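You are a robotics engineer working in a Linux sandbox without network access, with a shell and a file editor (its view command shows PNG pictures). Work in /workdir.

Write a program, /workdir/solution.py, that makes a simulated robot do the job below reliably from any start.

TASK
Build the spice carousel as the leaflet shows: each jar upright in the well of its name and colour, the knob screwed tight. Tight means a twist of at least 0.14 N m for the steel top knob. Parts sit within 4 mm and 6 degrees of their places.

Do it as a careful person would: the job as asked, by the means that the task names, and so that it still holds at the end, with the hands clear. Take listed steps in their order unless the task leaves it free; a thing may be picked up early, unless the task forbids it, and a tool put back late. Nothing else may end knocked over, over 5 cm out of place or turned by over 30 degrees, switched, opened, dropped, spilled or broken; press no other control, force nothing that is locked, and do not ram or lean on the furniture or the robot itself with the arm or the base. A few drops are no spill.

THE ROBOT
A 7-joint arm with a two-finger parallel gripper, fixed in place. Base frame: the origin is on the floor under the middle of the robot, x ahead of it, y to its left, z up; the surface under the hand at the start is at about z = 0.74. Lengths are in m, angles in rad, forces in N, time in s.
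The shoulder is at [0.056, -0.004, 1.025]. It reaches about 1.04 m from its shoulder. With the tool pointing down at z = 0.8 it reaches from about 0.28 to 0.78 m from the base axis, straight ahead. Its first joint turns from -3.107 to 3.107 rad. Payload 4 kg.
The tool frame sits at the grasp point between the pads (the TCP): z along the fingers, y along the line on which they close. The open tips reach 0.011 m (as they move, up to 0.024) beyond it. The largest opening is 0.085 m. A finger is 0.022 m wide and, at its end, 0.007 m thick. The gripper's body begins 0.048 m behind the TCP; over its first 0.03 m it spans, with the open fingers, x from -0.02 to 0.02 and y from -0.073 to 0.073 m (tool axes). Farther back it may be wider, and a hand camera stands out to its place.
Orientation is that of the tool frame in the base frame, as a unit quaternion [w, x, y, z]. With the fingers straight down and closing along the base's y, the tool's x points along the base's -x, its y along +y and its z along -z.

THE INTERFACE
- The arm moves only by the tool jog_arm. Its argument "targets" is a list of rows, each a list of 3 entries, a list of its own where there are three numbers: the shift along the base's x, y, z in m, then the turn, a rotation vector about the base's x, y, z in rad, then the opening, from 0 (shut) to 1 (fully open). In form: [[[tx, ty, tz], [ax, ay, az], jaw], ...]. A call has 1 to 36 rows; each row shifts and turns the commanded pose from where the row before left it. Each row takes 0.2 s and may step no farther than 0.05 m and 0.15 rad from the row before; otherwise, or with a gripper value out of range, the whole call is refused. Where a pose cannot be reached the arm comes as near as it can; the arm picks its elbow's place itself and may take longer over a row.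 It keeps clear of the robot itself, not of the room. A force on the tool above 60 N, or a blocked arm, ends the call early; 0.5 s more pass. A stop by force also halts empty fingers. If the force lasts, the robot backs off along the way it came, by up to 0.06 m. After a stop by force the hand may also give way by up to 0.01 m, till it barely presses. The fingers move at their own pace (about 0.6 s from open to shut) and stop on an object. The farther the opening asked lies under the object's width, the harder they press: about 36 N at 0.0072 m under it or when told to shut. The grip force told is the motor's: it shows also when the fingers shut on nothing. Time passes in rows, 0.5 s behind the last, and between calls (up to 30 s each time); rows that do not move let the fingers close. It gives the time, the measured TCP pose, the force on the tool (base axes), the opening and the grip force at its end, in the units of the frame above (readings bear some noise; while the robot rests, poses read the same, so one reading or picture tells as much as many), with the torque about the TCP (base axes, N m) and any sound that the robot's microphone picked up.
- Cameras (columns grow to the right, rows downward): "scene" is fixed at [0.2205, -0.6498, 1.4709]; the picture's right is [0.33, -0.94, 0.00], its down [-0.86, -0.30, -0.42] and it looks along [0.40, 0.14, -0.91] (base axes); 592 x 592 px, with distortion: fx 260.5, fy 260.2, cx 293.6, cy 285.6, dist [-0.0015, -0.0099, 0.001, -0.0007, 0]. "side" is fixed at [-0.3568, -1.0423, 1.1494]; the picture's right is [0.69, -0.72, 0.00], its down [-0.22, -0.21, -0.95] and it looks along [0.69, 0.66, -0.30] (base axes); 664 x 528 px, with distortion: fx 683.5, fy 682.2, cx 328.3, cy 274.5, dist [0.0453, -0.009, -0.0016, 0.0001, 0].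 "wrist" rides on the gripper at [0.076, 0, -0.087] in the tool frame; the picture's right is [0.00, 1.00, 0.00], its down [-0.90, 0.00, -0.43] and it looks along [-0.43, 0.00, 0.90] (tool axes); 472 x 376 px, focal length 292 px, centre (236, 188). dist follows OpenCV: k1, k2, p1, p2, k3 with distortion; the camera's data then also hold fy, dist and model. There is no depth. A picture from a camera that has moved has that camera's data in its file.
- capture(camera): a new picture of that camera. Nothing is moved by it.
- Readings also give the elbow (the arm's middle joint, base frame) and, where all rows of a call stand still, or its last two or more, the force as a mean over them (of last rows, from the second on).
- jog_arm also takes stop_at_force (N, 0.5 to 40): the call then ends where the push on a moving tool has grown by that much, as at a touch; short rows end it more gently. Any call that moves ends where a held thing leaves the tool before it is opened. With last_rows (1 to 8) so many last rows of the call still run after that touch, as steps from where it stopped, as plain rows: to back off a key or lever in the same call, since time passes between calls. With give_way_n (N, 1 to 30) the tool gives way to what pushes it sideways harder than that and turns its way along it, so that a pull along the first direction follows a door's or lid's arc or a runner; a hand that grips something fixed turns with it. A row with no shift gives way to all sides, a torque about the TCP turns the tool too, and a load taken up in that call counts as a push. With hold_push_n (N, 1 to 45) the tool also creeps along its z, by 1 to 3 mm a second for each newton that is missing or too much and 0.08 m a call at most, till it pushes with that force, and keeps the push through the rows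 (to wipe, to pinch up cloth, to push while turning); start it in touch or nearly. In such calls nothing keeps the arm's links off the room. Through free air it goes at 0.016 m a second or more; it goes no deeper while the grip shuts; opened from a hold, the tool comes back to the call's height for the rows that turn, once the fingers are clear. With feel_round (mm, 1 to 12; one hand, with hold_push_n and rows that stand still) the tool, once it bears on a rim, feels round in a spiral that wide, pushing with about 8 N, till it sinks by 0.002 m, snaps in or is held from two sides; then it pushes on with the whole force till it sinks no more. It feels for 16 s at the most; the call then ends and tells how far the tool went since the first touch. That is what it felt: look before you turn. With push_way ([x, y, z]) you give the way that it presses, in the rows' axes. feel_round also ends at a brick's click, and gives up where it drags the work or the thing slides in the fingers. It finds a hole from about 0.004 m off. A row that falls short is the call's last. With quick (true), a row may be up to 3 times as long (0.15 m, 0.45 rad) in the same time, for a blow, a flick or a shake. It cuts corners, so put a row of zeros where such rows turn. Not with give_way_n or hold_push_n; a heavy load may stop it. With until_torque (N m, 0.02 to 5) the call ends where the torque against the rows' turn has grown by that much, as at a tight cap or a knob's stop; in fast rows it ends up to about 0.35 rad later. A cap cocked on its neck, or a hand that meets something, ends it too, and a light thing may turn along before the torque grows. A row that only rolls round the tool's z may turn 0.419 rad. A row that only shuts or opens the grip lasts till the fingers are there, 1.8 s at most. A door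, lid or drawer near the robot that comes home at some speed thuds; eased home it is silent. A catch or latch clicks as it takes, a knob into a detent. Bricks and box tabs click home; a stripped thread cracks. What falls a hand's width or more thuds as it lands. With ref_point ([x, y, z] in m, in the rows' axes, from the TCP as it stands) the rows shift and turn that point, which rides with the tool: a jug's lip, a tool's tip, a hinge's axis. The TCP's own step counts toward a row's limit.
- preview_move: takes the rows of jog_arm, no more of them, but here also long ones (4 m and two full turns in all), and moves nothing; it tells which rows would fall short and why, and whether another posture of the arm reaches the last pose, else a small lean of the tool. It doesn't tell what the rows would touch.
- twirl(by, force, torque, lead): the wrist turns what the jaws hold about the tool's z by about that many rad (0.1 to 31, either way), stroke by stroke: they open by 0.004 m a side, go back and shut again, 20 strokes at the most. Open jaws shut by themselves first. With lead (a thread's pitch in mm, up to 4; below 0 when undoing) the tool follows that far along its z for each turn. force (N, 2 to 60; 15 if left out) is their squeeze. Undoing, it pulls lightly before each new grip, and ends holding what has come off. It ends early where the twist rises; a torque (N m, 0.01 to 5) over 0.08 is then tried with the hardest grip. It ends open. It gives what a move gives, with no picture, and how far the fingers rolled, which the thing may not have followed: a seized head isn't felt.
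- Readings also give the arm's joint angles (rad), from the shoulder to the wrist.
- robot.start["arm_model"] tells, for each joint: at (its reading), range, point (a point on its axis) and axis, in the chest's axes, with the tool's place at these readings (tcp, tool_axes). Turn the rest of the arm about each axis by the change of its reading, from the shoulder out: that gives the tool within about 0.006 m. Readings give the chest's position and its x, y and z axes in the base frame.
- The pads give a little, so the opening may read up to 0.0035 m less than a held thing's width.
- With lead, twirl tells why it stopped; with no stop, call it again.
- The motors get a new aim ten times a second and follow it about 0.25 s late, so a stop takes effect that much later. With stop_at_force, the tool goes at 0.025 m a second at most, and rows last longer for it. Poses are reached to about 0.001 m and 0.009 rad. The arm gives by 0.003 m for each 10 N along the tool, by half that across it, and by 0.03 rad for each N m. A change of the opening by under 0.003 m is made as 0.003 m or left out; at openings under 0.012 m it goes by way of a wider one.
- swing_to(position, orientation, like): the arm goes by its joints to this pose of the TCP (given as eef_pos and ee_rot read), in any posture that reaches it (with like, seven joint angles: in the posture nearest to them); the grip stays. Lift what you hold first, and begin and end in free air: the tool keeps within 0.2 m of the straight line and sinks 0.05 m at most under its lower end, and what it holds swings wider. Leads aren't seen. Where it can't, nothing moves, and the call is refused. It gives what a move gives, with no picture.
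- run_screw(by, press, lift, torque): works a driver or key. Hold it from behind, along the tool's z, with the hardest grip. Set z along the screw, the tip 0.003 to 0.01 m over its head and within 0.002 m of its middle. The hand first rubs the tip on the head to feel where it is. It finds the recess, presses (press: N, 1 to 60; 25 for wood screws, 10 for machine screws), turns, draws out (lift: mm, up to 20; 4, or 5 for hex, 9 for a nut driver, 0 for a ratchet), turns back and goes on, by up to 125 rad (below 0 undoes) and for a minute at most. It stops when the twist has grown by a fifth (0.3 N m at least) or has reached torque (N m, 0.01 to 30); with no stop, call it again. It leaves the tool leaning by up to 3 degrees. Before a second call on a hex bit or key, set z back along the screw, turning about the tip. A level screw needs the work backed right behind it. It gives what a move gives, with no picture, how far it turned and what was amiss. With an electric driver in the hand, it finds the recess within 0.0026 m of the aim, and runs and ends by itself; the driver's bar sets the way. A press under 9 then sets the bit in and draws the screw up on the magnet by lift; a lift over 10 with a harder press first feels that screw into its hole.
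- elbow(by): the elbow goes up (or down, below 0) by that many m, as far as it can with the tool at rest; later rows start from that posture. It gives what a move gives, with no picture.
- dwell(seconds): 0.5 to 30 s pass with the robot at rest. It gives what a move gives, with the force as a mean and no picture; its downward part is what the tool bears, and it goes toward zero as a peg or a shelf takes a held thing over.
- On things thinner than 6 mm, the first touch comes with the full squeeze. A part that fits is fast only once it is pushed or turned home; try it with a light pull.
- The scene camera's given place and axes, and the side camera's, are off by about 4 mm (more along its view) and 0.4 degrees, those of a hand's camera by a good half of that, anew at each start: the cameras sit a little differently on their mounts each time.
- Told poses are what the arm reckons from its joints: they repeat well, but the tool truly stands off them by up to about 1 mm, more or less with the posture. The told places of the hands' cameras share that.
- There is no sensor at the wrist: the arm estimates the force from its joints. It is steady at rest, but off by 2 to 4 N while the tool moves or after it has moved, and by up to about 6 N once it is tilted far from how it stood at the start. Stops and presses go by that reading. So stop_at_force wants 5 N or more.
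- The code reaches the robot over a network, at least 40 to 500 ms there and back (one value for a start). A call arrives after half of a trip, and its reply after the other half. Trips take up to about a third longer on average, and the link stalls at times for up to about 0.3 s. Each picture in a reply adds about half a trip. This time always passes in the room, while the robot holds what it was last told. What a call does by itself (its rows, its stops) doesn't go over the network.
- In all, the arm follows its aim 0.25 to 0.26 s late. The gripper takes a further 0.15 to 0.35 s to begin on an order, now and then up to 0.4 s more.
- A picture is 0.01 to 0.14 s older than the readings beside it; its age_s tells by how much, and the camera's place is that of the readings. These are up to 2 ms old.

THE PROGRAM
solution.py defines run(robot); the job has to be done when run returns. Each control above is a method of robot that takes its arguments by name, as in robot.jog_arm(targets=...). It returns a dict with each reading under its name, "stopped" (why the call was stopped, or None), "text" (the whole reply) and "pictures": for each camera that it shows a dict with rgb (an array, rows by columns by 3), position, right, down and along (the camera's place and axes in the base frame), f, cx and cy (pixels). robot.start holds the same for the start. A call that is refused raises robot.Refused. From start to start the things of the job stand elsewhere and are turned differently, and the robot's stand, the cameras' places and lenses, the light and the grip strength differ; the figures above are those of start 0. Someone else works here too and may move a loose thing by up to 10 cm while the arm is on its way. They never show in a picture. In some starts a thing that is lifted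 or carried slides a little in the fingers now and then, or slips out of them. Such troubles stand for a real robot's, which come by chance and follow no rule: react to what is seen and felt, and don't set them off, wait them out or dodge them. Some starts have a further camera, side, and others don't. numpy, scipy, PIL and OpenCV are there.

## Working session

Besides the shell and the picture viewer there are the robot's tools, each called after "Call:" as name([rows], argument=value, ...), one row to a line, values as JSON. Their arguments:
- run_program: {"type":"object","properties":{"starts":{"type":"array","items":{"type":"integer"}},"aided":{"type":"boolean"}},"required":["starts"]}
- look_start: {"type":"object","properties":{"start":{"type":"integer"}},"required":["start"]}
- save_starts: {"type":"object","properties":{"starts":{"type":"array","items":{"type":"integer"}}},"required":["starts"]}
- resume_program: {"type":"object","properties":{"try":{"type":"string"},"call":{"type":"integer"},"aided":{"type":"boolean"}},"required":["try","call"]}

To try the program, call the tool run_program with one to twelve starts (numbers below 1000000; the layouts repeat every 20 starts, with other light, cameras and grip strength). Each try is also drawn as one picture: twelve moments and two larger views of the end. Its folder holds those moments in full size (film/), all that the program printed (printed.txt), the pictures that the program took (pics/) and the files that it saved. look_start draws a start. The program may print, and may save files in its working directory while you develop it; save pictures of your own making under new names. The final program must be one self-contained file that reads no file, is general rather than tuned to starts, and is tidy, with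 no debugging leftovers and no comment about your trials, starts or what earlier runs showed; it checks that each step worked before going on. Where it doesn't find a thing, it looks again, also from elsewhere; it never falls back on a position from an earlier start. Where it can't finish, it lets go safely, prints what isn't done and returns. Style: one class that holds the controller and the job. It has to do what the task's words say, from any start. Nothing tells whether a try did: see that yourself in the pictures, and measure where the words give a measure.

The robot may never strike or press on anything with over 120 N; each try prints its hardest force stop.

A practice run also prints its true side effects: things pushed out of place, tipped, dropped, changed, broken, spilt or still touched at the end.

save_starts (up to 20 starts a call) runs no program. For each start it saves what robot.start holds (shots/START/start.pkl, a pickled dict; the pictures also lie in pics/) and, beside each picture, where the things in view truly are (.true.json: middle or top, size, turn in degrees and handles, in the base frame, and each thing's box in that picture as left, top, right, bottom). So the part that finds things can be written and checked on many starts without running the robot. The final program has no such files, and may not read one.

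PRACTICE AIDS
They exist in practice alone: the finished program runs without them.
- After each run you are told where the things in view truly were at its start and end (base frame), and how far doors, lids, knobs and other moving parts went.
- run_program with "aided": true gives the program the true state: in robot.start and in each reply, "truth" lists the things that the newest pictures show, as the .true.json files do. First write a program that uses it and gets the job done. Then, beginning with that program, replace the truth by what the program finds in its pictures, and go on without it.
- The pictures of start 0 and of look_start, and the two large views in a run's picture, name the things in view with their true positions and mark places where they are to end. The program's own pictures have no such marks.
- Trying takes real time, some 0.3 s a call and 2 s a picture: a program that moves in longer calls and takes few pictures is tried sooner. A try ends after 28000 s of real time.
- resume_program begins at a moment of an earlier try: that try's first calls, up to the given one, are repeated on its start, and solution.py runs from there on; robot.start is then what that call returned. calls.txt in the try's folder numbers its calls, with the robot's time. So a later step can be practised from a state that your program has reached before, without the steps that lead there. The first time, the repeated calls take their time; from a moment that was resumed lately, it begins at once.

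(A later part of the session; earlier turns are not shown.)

```bash
cd /workdir; ls; ls dev; wc -l dev/vision.py dev/find.py dev/plan.py dev/job.py; cat dev/mk.sh
```

```text
__pycache__
dev
layouts.txt
pics
runs
shots
solution.py
start0
v
_state.py
a1.py
a2.py
a3.py
a4.py
a5.py
a6.py
a7.py
a8.py
a9.py
b1.py
b2.py
b3.py
b4.py
b5.py
base.py
cal1.pkl
cal13.pkl
cal16.pkl
cal2.pkl
cal3.pkl
cal7.pkl
data.py
dbg.py
e1.py
e2.py
e3.py
ed.py
f.sh
find.py
fit0.py
geo.py
inj.py
job.py
lib.py
m0.npy
mk.sh
p1.py
p2.py
plan.py
res.py
sheet.py
sum.sh
t1.py
t2.py
t3.py
t4.py
t5.py
thyme.pkl
tune.py
tv.py
vision.py
  458 dev/vision.py
  168 dev/find.py
  127 dev/plan.py
  631 dev/job.py
 1384 total
#!/bin/bash
cd /workdir; cat dev/vision.py dev/find.py dev/plan.py dev/job.py "$@" > solution.py; python -m py_compile solution.py && wc -l solution.py
```

```bash
cd /workdir; cat dev/vision.py dev/find.py
```

```text
"""Builds the spice carousel: bearing, walnut tier, five jars, spacer, bamboo tier, four jars, knob.

Every part is a solid of revolution of known size. Its pose is found by fitting the edges of
that model to camera pictures, on the board, in the fingers and at its place on the carousel.
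"""
import functools
import itertools
import math
from types import SimpleNamespace as Record

import cv2
import numpy as np
from scipy.optimize import linear_sum_assignment
from scipy.sparse import coo_matrix
from scipy.sparse.csgraph import dijkstra
from scipy.spatial import cKDTree
from scipy.spatial.transform import Rotation

MM = 0.001
EAST, NORTH, UP = np.eye(3)

# The robot.
SHOULDER = np.array([0.06, 0.0, 1.025])
UPPER_ARM, FOREARM, HAND_LENGTH = 0.4208, 0.3143, 0.3095
CAMERA, CAMERA_SLANT = np.array([0.076, 0.0, -0.087]), 0.44
FULL_OPENING = 85 * MM

# The work place. The leaflet stands somewhere behind the board and leans back.
TABLE_TOP, BOARD_THICKNESS = 0.74, 12 * MM
LEAFLET_GAP, LEAFLET_SLOPE, LEAFLET_HEIGHT = 12 * MM, 2.8, 0.29

# The leaflet: its steps, each tier's spices (the first faces the front) and heights over the base's foot.
SPICES = {"walnut tier": ("chili", "cayenne", "turmeric", "sumac", "pepper"),
          "bamboo tier": ("thyme", "juniper", "salt", "clove")}
STEPS = (("bearing",), ("walnut tier",), SPICES["walnut tier"], ("spacer",), ("bamboo tier",),
         SPICES["bamboo tier"], ("knob",))
SEATS = {"bearing": 14 * MM, "walnut tier": 23 * MM, "spacer": 55 * MM, "bamboo tier": 107 * MM, "knob": 140 * MM}
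WELL_DEPTH, THREAD_LENGTH, THREAD_PITCH_MM, KNOB_TORQUE = 10 * MM, 8 * MM, 1.25, 0.2
COLOURS = {"chili": (0.90, 0.35, 0.32), "cayenne": (1.08, 0.62, 0.28), "turmeric": (1.06, 0.93, 0.38),
           "sumac": (0.68, 0.45, 0.82), "pepper": (0.33, 0.31, 0.32), "thyme": (0.45, 0.70, 0.38),
           "juniper": (0.41, 0.53, 0.94), "salt": (1.03, 1.05, 1.09), "clove": (0.64, 0.44, 0.31)}

# Moving: margins, and lengths of one row.
PLAY, BACK_OFF, CARRY_GAP = 12 * MM, 45 * MM, 20 * MM
FREE_PACE, CARRY_PACE, GUARDED_PACE, TOUCH_PACE = 45 * MM, 15 * MM, 5 * MM, 1.5 * MM
TOUCH_FORCE = 8
RELIEF_HALF, RELIEF_CELL = np.array([0.8, 0.5]), 2 * MM

# Seeing: the share of a part's edges that must show for it to be found, to be seen again, or not to count as gone.
FOUND, STILL_THERE, IN_PLACE = 0.48, 0.42, 0.35
TILE = 48 * MM


# ---------------------------------------------------------------- geometry

def unit(v):
    return v / np.linalg.norm(v)


def turn(vector):
    return Rotation.from_rotvec(np.array(vector, float)).as_matrix()


def turn_between(start, goal):
    """The rotation vector, in base axes, that takes one orientation to another."""
    return Rotation.from_matrix(goal @ start.T).as_rotvec()


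def heading(angle):
    return np.array([math.cos(angle), math.sin(angle), 0.0])


def bearing_of(vector):
    return math.atan2(vector[1], vector[0])


def wrap(angle):
    return (angle + math.pi) % (2 * math.pi) - math.pi


def flat_distance(a, b):
    return math.hypot(a[0] - b[0], a[1] - b[1])


def pointing(axis):
    """The least rotation that takes the vertical to the given axis."""
    side = np.cross(UP, axis)
    size = np.linalg.norm(side)
    return turn((side / size if size > 1e-9 else EAST) * math.atan2(size, axis[2]))


def lean_of(part):
    return math.acos(min(1.0, max(-1.0, part.rot[2, 2])))


def square(half, step):
    """Level offsets that cover a square."""
    ticks = np.arange(-int(half / step), int(half / step) + 1) * step
    return np.array([[x, y, 0.0] for x in ticks for y in ticks])


# ---------------------------------------------------------------- the parts (sizes in mm)

def ring(x, y, radius, z):
    angle = np.linspace(0, 2 * math.pi, 96 if radius > 40 else 48, endpoint=False)
    return MM * np.c_[x + radius * np.cos(angle), y + radius * np.sin(angle), np.full(len(angle), z)]


def make_shape(solids, creases=(), grip=None, wells=()):
    """solids: (x, y, bore radius, convex profile of (radius, height)); creases: (x, y, radius, height)."""
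    drums = MM * np.array([[x, y, max(r for r, _ in profile), bore, profile[0][1], profile[-1][1]]
                           for x, y, bore, profile in solids])
    slices = np.array([[x, y, z, np.interp(z, *np.array(profile).T[::-1])] for x, y, _, profile in solids
                       for z in np.linspace(profile[0][1], profile[-1][1], 5)])
    return Record(solids=[np.vstack([ring(x, y, r, z) for r, z in profile]) for x, y, _, profile in solids],
                  creases=[ring(*crease) for crease in creases], drums=drums, slices=MM * slices,
                  cloud=np.vstack([ring(x, y, r, z)[::2] for x, y, z, top in slices for r in np.arange(top, 5, -12)]),
                  radius=drums[:, 2].max(), height=drums[:, 5].max(), grip=grip,
                  wells=[MM * np.array([x, y, 4.0]) for x, y in wells])


def make_grip(width, height, depth, tilts, aside=0):
    """The part's axis at this height lies between the pads, depth behind their tips and aside from their middle."""
    return Record(width=MM * width, height=MM * height, depth=MM * depth, aside=MM * aside, tilts=tilts)


def make_tier(count):
    wells = [60 * heading(2 * math.pi * k / count)[:2] for k in range(count)]
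    solids = [(0, 0, 6.3, [(85.7, 0.3), (85.7, 3.8)]), (0, 0, 6.3, [(14.8, 4), (14.8, 32)])]
    solids += [(x, y, 20.8, [(24.1, 3.8), (24.1, 13.8)]) for x, y in wells]
    creases = [(0, 0, 6.2, 32)]
    for x, y in wells:
        creases += [(x, y, 20.8, 13.8), (x, y, 19.7, 4.6)]
    return make_shape(solids, creases, make_grip(30, 25, 11, (0, 0.3, 0.6, 0.87, 1.0)), wells)


def make_board(length, width):
    corners = MM * np.array([[1, 1, 0], [-1, 1, 0], [-1, -1, 0], [1, -1, 0]]) * [length / 2, width / 2, 0]
    return Record(solids=[], creases=[corners], drums=np.zeros((0, 6)), wells=[], half=corners[0, :2],
                  radius=np.linalg.norm(corners[0]), height=0.0)


BOARD = make_board(880, 320)
BASE = make_shape([(0, 0, 0, [(68, 0), (70.1, 2.3), (70.1, 7.7), (30, 14)]),
                   (0, 0, 0, [(6, 14), (6, 139), (4, 141)]), (0, 0, 0, [(4, 141), (4, 152), (3, 153)])])
SLIM_TILTS = (0, 0.2, -0.2, 0.35, -0.35, 0.5, -0.5, 0.7, -0.7, 0.9, 1.15)
BEARING = make_shape([(0, 0, 6.3, [(24.8, 0), (25.8, 1), (25.8, 8.3), (24.8, 9)])], [(0, 0, 7.6, 9)],
                     make_grip(52, 1.2, 0, (0.87, 1.0, 0.6, 0.3), aside=-11))
SPACER = make_shape([(0, 0, 6.3, [(11.2, 0), (12.3, 1.1), (12.3, 51.5), (11.8, 52)])],
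                    [(0, 0, 6.5, 51.5), (0, 0, 6.5, 0.5)], make_grip(25, 41, 5, SLIM_TILTS))
KNOB = make_shape([(0, 0, 0, [(11.8, 17), (14.8, 25.5), (15, 43.5), (12, 48.3)]),
                   (0, 0, 0, [(11, 0), (11.9, 0.9), (11.8, 17)])], [(0, 0, 12, 48.3)],
                  make_grip(30, 35, 7, SLIM_TILTS))
JAR_BODY = [(0, 0, 0, [(18.5, 0), (19.7, 1.5), (19.9, 56), (18.4, 58)])]
JAR = make_shape(JAR_BODY, [], make_grip(40, 49, 12, SLIM_TILTS))
LIDDED_JAR = make_shape(JAR_BODY, [(0, 0, 18.2, 58)])
WALNUT, BAMBOO, BARE_TIER = make_tier(5), make_tier(4), make_tier(0)
SHAPES = {"base": BASE, "walnut tier": WALNUT, "bamboo tier": BAMBOO, **dict.fromkeys(COLOURS, JAR),
          "spacer": SPACER, "bearing": BEARING, "knob": KNOB}


def make_part(name, shape, pos, rot=None):
    return Record(name=name, shape=shape, pos=np.array(pos, float), rot=np.eye(3) if rot is None else rot)


def copy_of(part):
    return Record(**vars(part))


def middle(part):
    return part.pos + part.rot[:, 2] * part.shape.height / 2


def points_of(part):
    return part.shape.cloud @ part.rot.T + part.pos


def turn_about(parts, pivot, spin):
    for part in parts:
        part.pos, part.rot = pivot + spin @ (part.pos - pivot), spin @ part.rot


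def put_at_rest(part, axis, level):
    """Turns the part's axis to the given one and sets its lowest point on the level."""
    turn_about([part], middle(part), turn(np.cross(part.rot[:, 2], axis)))
    part.pos = part.pos + (level - points_of(part)[:, 2].min()) * UP


def flipped(part):
    other = copy_of(part)
    turn_about([other], middle(part), turn(math.pi * part.rot[:, 0]))
    return other


def overlap(part, other):
    """The share of the part that lies inside the other one."""
    local, drums = (points_of(part) - other.pos) @ other.rot, other.shape.drums
    off = np.linalg.norm(local[:, None, :2] - drums[:, :2], axis=2)
    within = (local[:, 2:] > drums[:, 4] + MM) & (local[:, 2:] < drums[:, 5] - MM)
    return (within & (off < drums[:, 2] - MM) & (off > drums[:, 3])).any(1).mean()


# ---------------------------------------------------------------- the hand

def tip_reach(gap):
    """How far the finger tips stand beyond the TCP at this opening."""
    return math.sqrt(0.05715 ** 2 - (gap / 2 - 0.0054) ** 2) - 0.0325


def hand_blocks(gap):
    """The hand as prisms in the tool frame: (x from, x to, four y-z corners), the fingers first."""
    h, t = gap / 2 / MM, tip_reach(gap) / MM
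    blocks = []
    for s in (1, -1):
        for x, corners in ((11, [(h, t), (h + 7, t), (h + 7, t - 38), (h, t - 38)]),
                           (11, [(h + 7, t - 6), (h + 13, t - 6), (h + 13, t - 38), (h + 7, t - 38)]),
                           (15, [(h, t - 36), (h + 15, t - 36), (h + 33, t - 44), (h, t - 50)]),
                           (20, [(h, t - 39), (h + 33, t - 44), (73, -80), (6, -65)])):
            blocks.append((-x, x, [(s * y, z) for y, z in corners]))
    for x0, x1, y, z0, z1 in ((-20, 20, 20, -48, -95), (-38, 38, 38, -95, -200), (-53, -30, 15, -82, -121),
                              (66, 99, 13, -82, -116), (35, 70, 6, -103, -126), (35, 79, 47, -137, -166),
                              (-46, 46, 46, -200, -350)):
        blocks.append((x0, x1, [(-y, z0), (y, z0), (y, z1), (-y, z1)]))
    return [MM * np.array([[[x, y, z] for y, z in corners] for x in (x0, x1)]) for x0, x1, corners in blocks]


@functools.lru_cache(maxsize=None)
def hand_points(gap):
    """Points that fill the hand, in the tool frame, with a margin round all but the fingers."""
    points = []
    for index, block in enumerate(hand_blocks(gap)):
        cube = block[:, [0, 1, 3, 2]].reshape(2, 2, 2, 3)
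        cube = cube + 4 * MM * (index >= 8) * np.sign(cube - cube.mean((0, 1, 2)))
        sizes = [np.linalg.norm(np.diff(cube, axis=k), axis=3).max() for k in range(3)]
        ticks = [np.linspace(0, 1, 2 + int(size / (7 * MM if index < 12 else 14 * MM))) for size in sizes]
        points.append(np.einsum("ia,jb,kc,abcd->ijkd", *(np.c_[1 - t, t] for t in ticks), cube).reshape(-1, 3))
    return np.vstack(points)


# ---------------------------------------------------------------- pictures

def edge_field(image, faint=None):
    """The direction of the edge at each pixel, as a doubled angle that fades where the edge is faint."""
    gx, gy = cv2.Sobel(image, -1, 1, 0) / 8, cv2.Sobel(image, -1, 0, 1) / 8
    power = (gx * gx + gy * gy).sum(2)
    faint = faint or max(2.0, 1.5 * math.sqrt(np.percentile(power, 30)))
    return np.dstack([(gx * gx - gy * gy).sum(2), 2 * (gx * gy).sum(2)]) / (power + 2 * faint ** 2)[..., None], faint


def make_view(picture, hand=None):
    """A picture ready for edge fitting; hand is the tool's (place, axes, opening) for the wrist camera."""
    rgb = np.asarray(picture["rgb"], np.float32)[:, :, :3]
    image = cv2.GaussianBlur(rgb, (0, 0), 0.7)
    field, faint = edge_field(image)
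    view = Record(rgb=rgb, image=image, field=cv2.GaussianBlur(field, (0, 0), 0.6), faint=faint, hand=hand,
                  told_pos=np.array(picture["position"], float),
                  told_axes=np.array([picture[k] for k in ("right", "down", "along")], float),
                  focal=np.array([picture["f"], picture.get("fy", picture["f"])], float),
                  centre=np.array([picture["cx"], picture["cy"]], float) - 0.5,
                  dist=np.array(picture.get("dist", np.zeros(5)), float),
                  clear=np.zeros(rgb.shape[:2], np.uint8))
    view.clear[3:-3, 3:-3] = 1
    return view


def aim(view, mount):
    """Sets the camera's pose: the told one, shifted and turned in the camera's axes by the mount's error."""
    view.pos = view.told_pos + mount[:3] @ view.told_axes
    view.axes = turn(mount[3:]).T @ view.told_axes


def project(view, points):
    local = (points - view.pos) @ view.axes.T
    flat = np.clip(local[..., :2] / np.maximum(local[..., 2:], 0.01), -1.8, 1.8)
    if view.dist.any():
        k1, k2, p1, p2, k3 = view.dist
        x, y = flat[..., 0], flat[..., 1]
        r2 = x * x + y * y
        radial = 1 + r2 * (k1 + r2 * (k2 + r2 * k3))
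        flat = np.stack([x * radial + 2 * p1 * x * y + p2 * (r2 + 2 * x * x),
                         y * radial + 2 * p2 * x * y + p1 * (r2 + 2 * y * y)], -1)
    return flat * view.focal + view.centre


def pixels(view, uv):
    rows, columns = view.clear.shape
    return (np.clip(uv[..., 1] + 0.5, 0, rows - 1).astype(np.intp),
            np.clip(uv[..., 0] + 0.5, 0, columns - 1).astype(np.intp))


def blot(view, points, mask, margin=2):
    """Takes the outline of a convex body, and a margin of pixels round it, out of a mask."""
    hull = cv2.convexHull(np.round(project(view, points)).astype(np.int32))
    cv2.fillConvexPoly(mask, hull, 0)
    cv2.polylines(mask, [hull], True, 0, 2 * margin + 1)


def hide_fingers(view):
    place, axes, gap = view.hand
    for block in hand_blocks(gap)[:8]:
        blot(view, block.reshape(-1, 3) @ axes.T + place, view.clear)


def hidden_by(part, points, eye, own=None):
    """Which points the part hides from the eye; own tells the solid on whose outline each point lies."""
    start, end = (points - part.pos) @ part.rot, (eye - part.pos) @ part.rot
    ray = (end - start)[:, None]
    drums = part.shape.drums
    slack = -0.4 * MM if own is not None else 0.6 * MM
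    rise = np.where(np.abs(ray[..., 2]) < 1e-9, 1e-9, ray[..., 2])
    low, high = (drums[:, 4] - slack - start[:, 2:]) / rise, (drums[:, 5] + slack - start[:, 2:]) / rise
    enter, leave = np.maximum(np.minimum(low, high), 0), np.minimum(np.maximum(low, high), 1)
    off, run = start[:, None, :2] - drums[:, :2], ray[..., :2]
    nearest = np.clip(-(off * run).sum(2) / ((run * run).sum(2) + 1e-12), enter, leave)
    near, first, last = (np.linalg.norm(off + t[..., None] * run, axis=2) for t in (nearest, enter, leave))
    hit = (leave > enter) & (near < drums[:, 2] + slack) & (np.maximum(first, last) > drums[:, 3] - slack)
    if own is not None:
        hit &= own[:, None] != np.arange(len(drums))
    return hit.any(1)


def edges_of(part, view, others=(), spacing=3.0):
    """Points on the edges that the part shows to the camera, and each edge's normal in the picture."""
    points, normals, own = [], [], []
    count = len(part.shape.solids)
    for index, loop in enumerate(part.shape.solids + part.shape.creases):
        loop = loop @ part.rot.T + part.pos
        uv = project(view, loop)
        order = cv2.convexHull(uv.astype(np.float32), returnPoints=False)[:, 0]
< truncated lines 330-334 >
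..., spacing)
        k = np.searchsorted(ends, marks)
        back = ((ends[k] - marks) / lengths[k])[:, None]
        points.append(loop[order[k]] * back + loop[order[k + 1]] * (1 - back))
        normals.append(steps[k, ::-1] * [1, -1] / lengths[k, None])
        own.append(np.full(len(k), index if index < count else -1))
    points, normals, own = np.vstack(points), np.vstack(normals), np.concatenate(own)
    shown = ~hidden_by(part, points, view.pos, own)
    for other in others:
        if other.name != part.name and len(other.shape.drums):
            shown &= ~hidden_by(other, points, view.pos)
    return points[shown], normals[shown]


def open_edges(part, view, others):
    points, normals = edges_of(part, view, others)
    keep = view.clear[pixels(view, project(view, points))] > 0
    return points[keep], normals[keep]


def edge_offsets(view, uv, normals, reach):
    """How far along each normal the nearest strong edge lies, in pixels, and that edge's weight."""
    ticks = np.arange(-reach - 1, reach + 1.01, 0.5)
    grid = (uv[:, None] + ticks[:, None] * normals[:, None]).astype(np.float32)
    profile = cv2.remap(view.image, grid[..., 0], grid[..., 1], cv2.INTER_CUBIC, borderMode=cv2.BORDER_REPLICATE)
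    slope, ticks = np.linalg.norm(profile[:, 2:] - profile[:, :-2], axis=2), ticks[1:-1]
    before, at, after = slope[:, :-2], slope[:, 1:-1], slope[:, 2:]
    merit = np.sqrt(at) * np.exp(-0.5 * (ticks[1:-1] / reach) ** 2) * ((at >= before) & (at > after))
    rows, best = np.arange(len(uv)), merit.argmax(1)
    before, at, after = before[rows, best], at[rows, best], after[rows, best]
    offset = ticks[1:-1][best] + 0.25 * (before - after) / np.minimum(before - 2 * at + after, -1e-6)
    offset = np.clip(offset, -reach - 0.5, reach + 0.5)
    along = view.field[pixels(view, uv + offset[:, None] * normals)]
    agree = (along * doubled(normals)).sum(1) > 0.7 * np.linalg.norm(along, axis=1)
    return offset, (merit[rows, best] > 0) * agree * at ** 2 / (at ** 2 + (2 * view.faint) ** 2)


def doubled(normals):
    return np.c_[normals[:, 0] ** 2 - normals[:, 1] ** 2, 2 * normals[:, 0] * normals[:, 1]]


def edge_votes(part, views, others):
    """For each of six sides of the part, how many edge points the pictures bear out and how many are open to view."""
    borne, count = np.zeros(6), np.zeros(6)
    for view in views:
        points, normals = open_edges(part, view, others)
        if len(points):
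            offset, weight = edge_offsets(view, project(view, points), normals, 1.5)
            outward = normals @ view.axes[:2]
            side = np.floor(np.arctan2(outward[:, 1], outward[:, 0]) * 3 / math.pi).astype(int) % 6
            borne += np.bincount(side, np.minimum(1.0, 1.5 * weight) * np.exp(-0.5 * (offset / 0.9) ** 2), 6)
            count += np.bincount(side, minlength=6)
    return borne, count


def support(part, views, others=()):
    """The share of the part's open edge points that the pictures bear out, and how many are open to view."""
    borne, count = edge_votes(part, views, others)
    return borne.sum() / max(count.sum(), 1), count.sum()


def evidence(part, views, others):
    """How surely the pictures show the part from all its sides, from 0 to 1."""
    borne, count = edge_votes(part, views, others)
    return (borne / (count + 1)).mean()


def freedom(parts, shift=(0, 0, 0), spin=(0, 0, 0), spread=0.01):
    """One way in which parts may move in a fit (a turn is about the first one's middle), and how far."""
    return Record(parts=parts, shift=np.array(shift, float), spin=np.array(spin, float), spread=spread)


def sliding(part, spread=0.01):
    ways = [freedom([part], EAST, spread=spread), freedom([part], NORTH, spread=spread)]
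    if part.shape.wells or part.shape is BOARD or lean_of(part) > 0.3:
        ways.append(freedom([part], spin=UP, spread=0.1))
    return ways


def tipping(part, rise, lean):
    return [freedom([part], UP, spread=rise)] + [freedom([part], spin=part.rot[:, k], spread=lean) for k in (0, 1)]


def refine(views, ways, others=(), mount=None, reaches=(3, 2, 1.5, 1.5, 1.5)):
    """Moves the parts along the given ways, and corrects the camera's mount if given, till the edges fit."""
    parts = list({id(part): part for way in ways for part in way.parts}.values())
    spreads = np.array([way.spread for way in ways] + ([3 * MM] * 3 + [0.007] * 3) * (mount is not None))
    moved = np.zeros(len(spreads))
    for reach in reaches:
        rows, offsets, weights = [np.zeros((0, len(spreads)))], [np.zeros(0)], [np.zeros(0)]
        for view in views:
            for part in parts:
                points, normals = open_edges(part, view, others)
                if not len(points):
                    continue
                uv = project(view, points)
                pull = np.stack([((project(view, points + 1e-5 * e) - uv) * normals).sum(1) / 1e-5
                                 for e in np.eye(3)], 1)
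                row = np.zeros((len(points), len(spreads)))
                for column, way in enumerate(ways):
                    if any(part is one for one in way.parts):
                        speed = way.shift + np.cross(way.spin, points - middle(way.parts[0]))
                        row[:, column] = (pull * speed).sum(1)
                if mount is not None:
                    row[:, -6:] = -np.c_[pull @ view.axes.T, np.cross(points - view.pos, pull) @ view.axes.T]
                offset, weight = edge_offsets(view, uv, normals, reach)
                rows.append(row)
                offsets.append(offset)
                weights.append(weight)
        rows, offsets, weights = np.vstack(rows), np.concatenate(offsets), np.concatenate(weights)
        step = np.zeros(len(spreads))
        for scale in (reach, 0.6 * reach, 0.35 * reach, 0.35 * reach):
            robust = weights / (1 + ((offsets - rows @ step) / scale) ** 2) ** 2
            step = np.linalg.solve(rows.T @ (rows * robust[:, None]) + np.diag(spreads ** -2.0),
                                   rows.T @ (offsets * robust) - moved / spreads ** 2)
        moved += step
        for way, amount in zip(ways, step):
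            turn_about(way.parts, middle(way.parts[0]), turn(way.spin * amount))
            for part in way.parts:
                part.pos = part.pos + way.shift * amount
        if mount is not None:
            mount += step[-6:]
            for view in views:
                aim(view, mount)
    return moved


# ---------------------------------------------------------------- finding things

def sample(view, points):
    """The colours at the points, and which of the points lie in the usable picture."""
    at = pixels(view, project(view, points))
    return view.image[at], (view.clear[at] > 0) & ((points - view.pos) @ view.axes[2] > 0.02)


def find_board(views, level):
    """The grey board, by its outline against the warmer table top; its y axis points to the robot."""
    cell, band = 5 * MM, 3
    plan = square(1.2, cell) + level * UP
    size = math.isqrt(len(plan))
    warmth, seen = np.zeros(len(plan)), np.zeros(len(plan))
    for view in views:
        colour, usable = sample(view, plan)
        warmth += usable * np.clip((colour[:, 0] - colour[:, 2]) / (colour.sum(1) + 30), -0.05, 0.25)
        seen += usable
    warmth = np.where(seen > 0, warmth / np.maximum(seen, 1), 0.1).reshape(size, size).T.astype(np.float32)
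    length, width = np.round(2 * BOARD.half / cell).astype(int) + 1
    outer = np.pad(np.zeros((width, length), np.float32), band, constant_values=1)
    inner = np.pad(np.pad(np.zeros((width - 2 * band, length - 2 * band), np.float32), band, constant_values=1), band)
    kernel = outer / outer.sum() - inner / inner.sum()
    best = (-1.0, 0.0, None)
    for degrees in np.arange(0, 180, 1.5):
        warp = cv2.getRotationMatrix2D((size // 2, size // 2), degrees, 1)
        match = cv2.filter2D(cv2.warpAffine(warmth, warp, (size, size)), -1, kernel)
        _, contrast, _, spot = cv2.minMaxLoc(match)
        if contrast > best[0]:
            best = (contrast, math.radians(degrees), (np.array(spot) - size // 2) * cell)
    contrast, angle, spot = best
    centre = turn(angle * UP) @ [*spot, level]
    if heading(angle + math.pi / 2) @ centre > 0:
        angle += math.pi
    return make_part("board", BOARD, centre, turn(angle * UP)), contrast


def inset(board, points):
    """How far inside the board's edge the points lie."""
    return (BOARD.half - np.abs((points - board.pos) @ board.rot)[..., :2]).min(-1)


def unexplained(view, parts):
    """The sharp edges that no known part accounts for, smeared a little, and in a third layer where they may show."""
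    lines = np.zeros_like(view.clear)
    for part in parts:
        lines[pixels(view, project(view, edges_of(part, view, parts, 1.0)[0]))] = 1
    mask = (view.clear * (1 - cv2.dilate(lines, np.ones((5, 5), np.uint8)))).astype(np.float32)
    field, _ = edge_field(view.image - cv2.GaussianBlur(view.image, (0, 0), 2), view.faint)
    return cv2.GaussianBlur(np.dstack([field * mask[..., None], mask]), (0, 0), 1.6)


def scan(part, offsets, views, clues):
    """The part at that one of the offsets where its edges match the unexplained ones best, with its score."""
    total, count = np.zeros(len(offsets)), np.zeros(len(offsets))
    part = copy_of(part)
    part.pos, offsets = part.pos + np.median(offsets, axis=0), offsets - np.median(offsets, axis=0)
    for view, clue in zip(views, clues):
        size = part.shape.radius * view.focal[0] / np.linalg.norm(middle(part) - view.pos)
        if (np.abs(project(view, offsets + middle(part)) - view.centre) < view.centre + size).all(1).any():
            points, normals = edges_of(part, view, (), max(1.5, size / 5))
            seen = clue[pixels(view, project(view, points + offsets[:, None]))]
            total += np.einsum("mnk,nk->m", seen[..., :2], doubled(normals)) / len(points)
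            count += seen[..., 2].mean(1)
    scores = total / (count + 0.5)
    part.pos = part.pos + offsets[scores.argmax()]
    return scores.max(), part


def stances(shape, leans):
    """The orientations that a shape may have at these leans."""
    slim = shape.height > 2 * shape.radius
    for lean in leans:
        if slim or lean < 0.7:
            count = 1 + int(math.sin(lean) * (16 if slim else 24))
            sweep = math.pi if lean > 1.5 and shape is not KNOB else 2 * math.pi
            yield from (turn(lean * heading(sweep * k / count)) for k in range(count))


def resting_guesses(shape, leans, spots, board, heights):
    """Parts at these leans, each with offsets that rest it on the relief round a spot, or sunk a little into it."""
    slides = square(TILE / 2, 3.4 * MM)
    for rot in stances(shape, leans):
        for spot in spots:
            part = make_part("", shape, spot - rot[:, 2] * shape.height / 2, rot)
            points = points_of(part) + slides[:, None]
            under = heights[cells(board, points)]
            rises = (under - points[..., 2]).max(1)
            for sink in (0, 5 * MM, 10 * MM) if len(leans) > 2 and under.max() > board.pos[2] + MM else (0,):
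                yield part, slides + (rises - sink)[:, None] * UP


def candidates(guesses, views, clues, count):
    """The best matching poses, well apart from each other, among parts that are each tried at many offsets."""
    chosen = []
    for _, part in sorted((scan(*guess, views, clues) for guess in guesses), key=lambda item: -item[0]):
        ends = [(part.pos - one.pos, middle(part) - middle(one)) for one in chosen]
        if len(chosen) < count and all(np.abs(shift).max() > 8 * MM for shift in ends):
            chosen.append(part)
    return chosen


def spin_to_wells(group, views, others):
    """Turns a tier, the first of the group, and what it bears till the rims of its wells fit the pictures."""
    tier, best = group[0], (-1.0, 0.0)
    half = math.pi / len(tier.shape.wells)
    for angle in np.arange(-half, half, 0.035):
        trial = copy_of(tier)
        trial.rot = tier.rot @ turn(angle * UP)
        best = max(best, (support(trial, views, others)[0], angle))
    turn_about(group, tier.pos, turn(best[1] * tier.rot[:, 2]))


def open_colours(view, points, parts):
    """The colours at those points that the camera sees."""
    colours, usable = sample(view, points)
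    for part in parts:
        usable &= ~hidden_by(part, points, view.pos)
    return colours[usable]


def tint(points, views, board, parts):
    """The colour of a patch as a share of the grey of the board near it; None where no picture shows it."""
    ground = square(0.13, 0.01) + [*points.mean(0)[:2], board.pos[2]]
    ground = ground[inset(board, ground) > 5 * MM]
    shares = []
    for view in views:
        colours, greys = open_colours(view, points, parts), open_colours(view, ground, parts)
        if len(colours) and len(greys) > 10:
            shares.append(colours / np.percentile(greys, 70, axis=0))
    return np.median(np.vstack(shares), axis=0) if shares else None


def mismatch(shade, spice):
    """How unlike a spice's colour a tint is, allowing for more or less light and for white glare."""
    if shade is None:
        return 0.7
    colour = np.array(COLOURS[spice])
    error = shade - (0.9 * colour + 0.08)
    spread = 0.04 ** 2 * np.eye(3) + 0.22 ** 2 * np.outer(colour, colour) + 0.14 ** 2
    return math.log1p(error @ np.linalg.solve(spread, error) / 3)


def lid_mismatches(jar, spices, views, board, others):
    """For each spice, how unlike its colour the top and the side of the jar's lid are."""
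    patches = ring(0, 0, 14, 59), np.vstack([ring(0, 0, 20.7, 49.5), ring(0, 0, 20.7, 52)])
    shades = [tint(patch @ jar.rot.T + jar.pos, views, board, [*others, jar]) for patch in patches]
    return [sum(mismatch(shade, spice) for shade in shades) for spice in spices]


def name_jars(jars, spices, views, board, parts):
    """Names the jars by the colours of their lids, which also tell which end of a lying jar is its top."""
    readings = [[jar, flipped(jar)] if lean_of(jar) > 0.9 else [jar] * 2 for jar in jars]
    costs = np.array([[lid_mismatches(one, spices, views, board, [part for part in parts if part is not jar])
                       for one in pair] for jar, pair in zip(jars, readings)])
    for row, column in zip(*linear_sum_assignment(costs.min(1))):
        jars[row].name, best = spices[column], readings[row][costs[row, :, column].argmin()]
        jars[row].pos, jars[row].rot = best.pos, best.rot


def name_wells(tier, spices, views, board, parts):
    """Which well of the tier, by the colour of its floor, is for which spice."""
    wells = tier.shape.wells
    shades = [tint((ring(0, 0, 14, 1) + well) @ tier.rot.T + tier.pos, views, board, parts) for well in wells]
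    _, order = linear_sum_assignment([[mismatch(shade, spice) for spice in spices] for shade in shades])
    return {spices[k]: well for k, well in zip(order, wells)}
```

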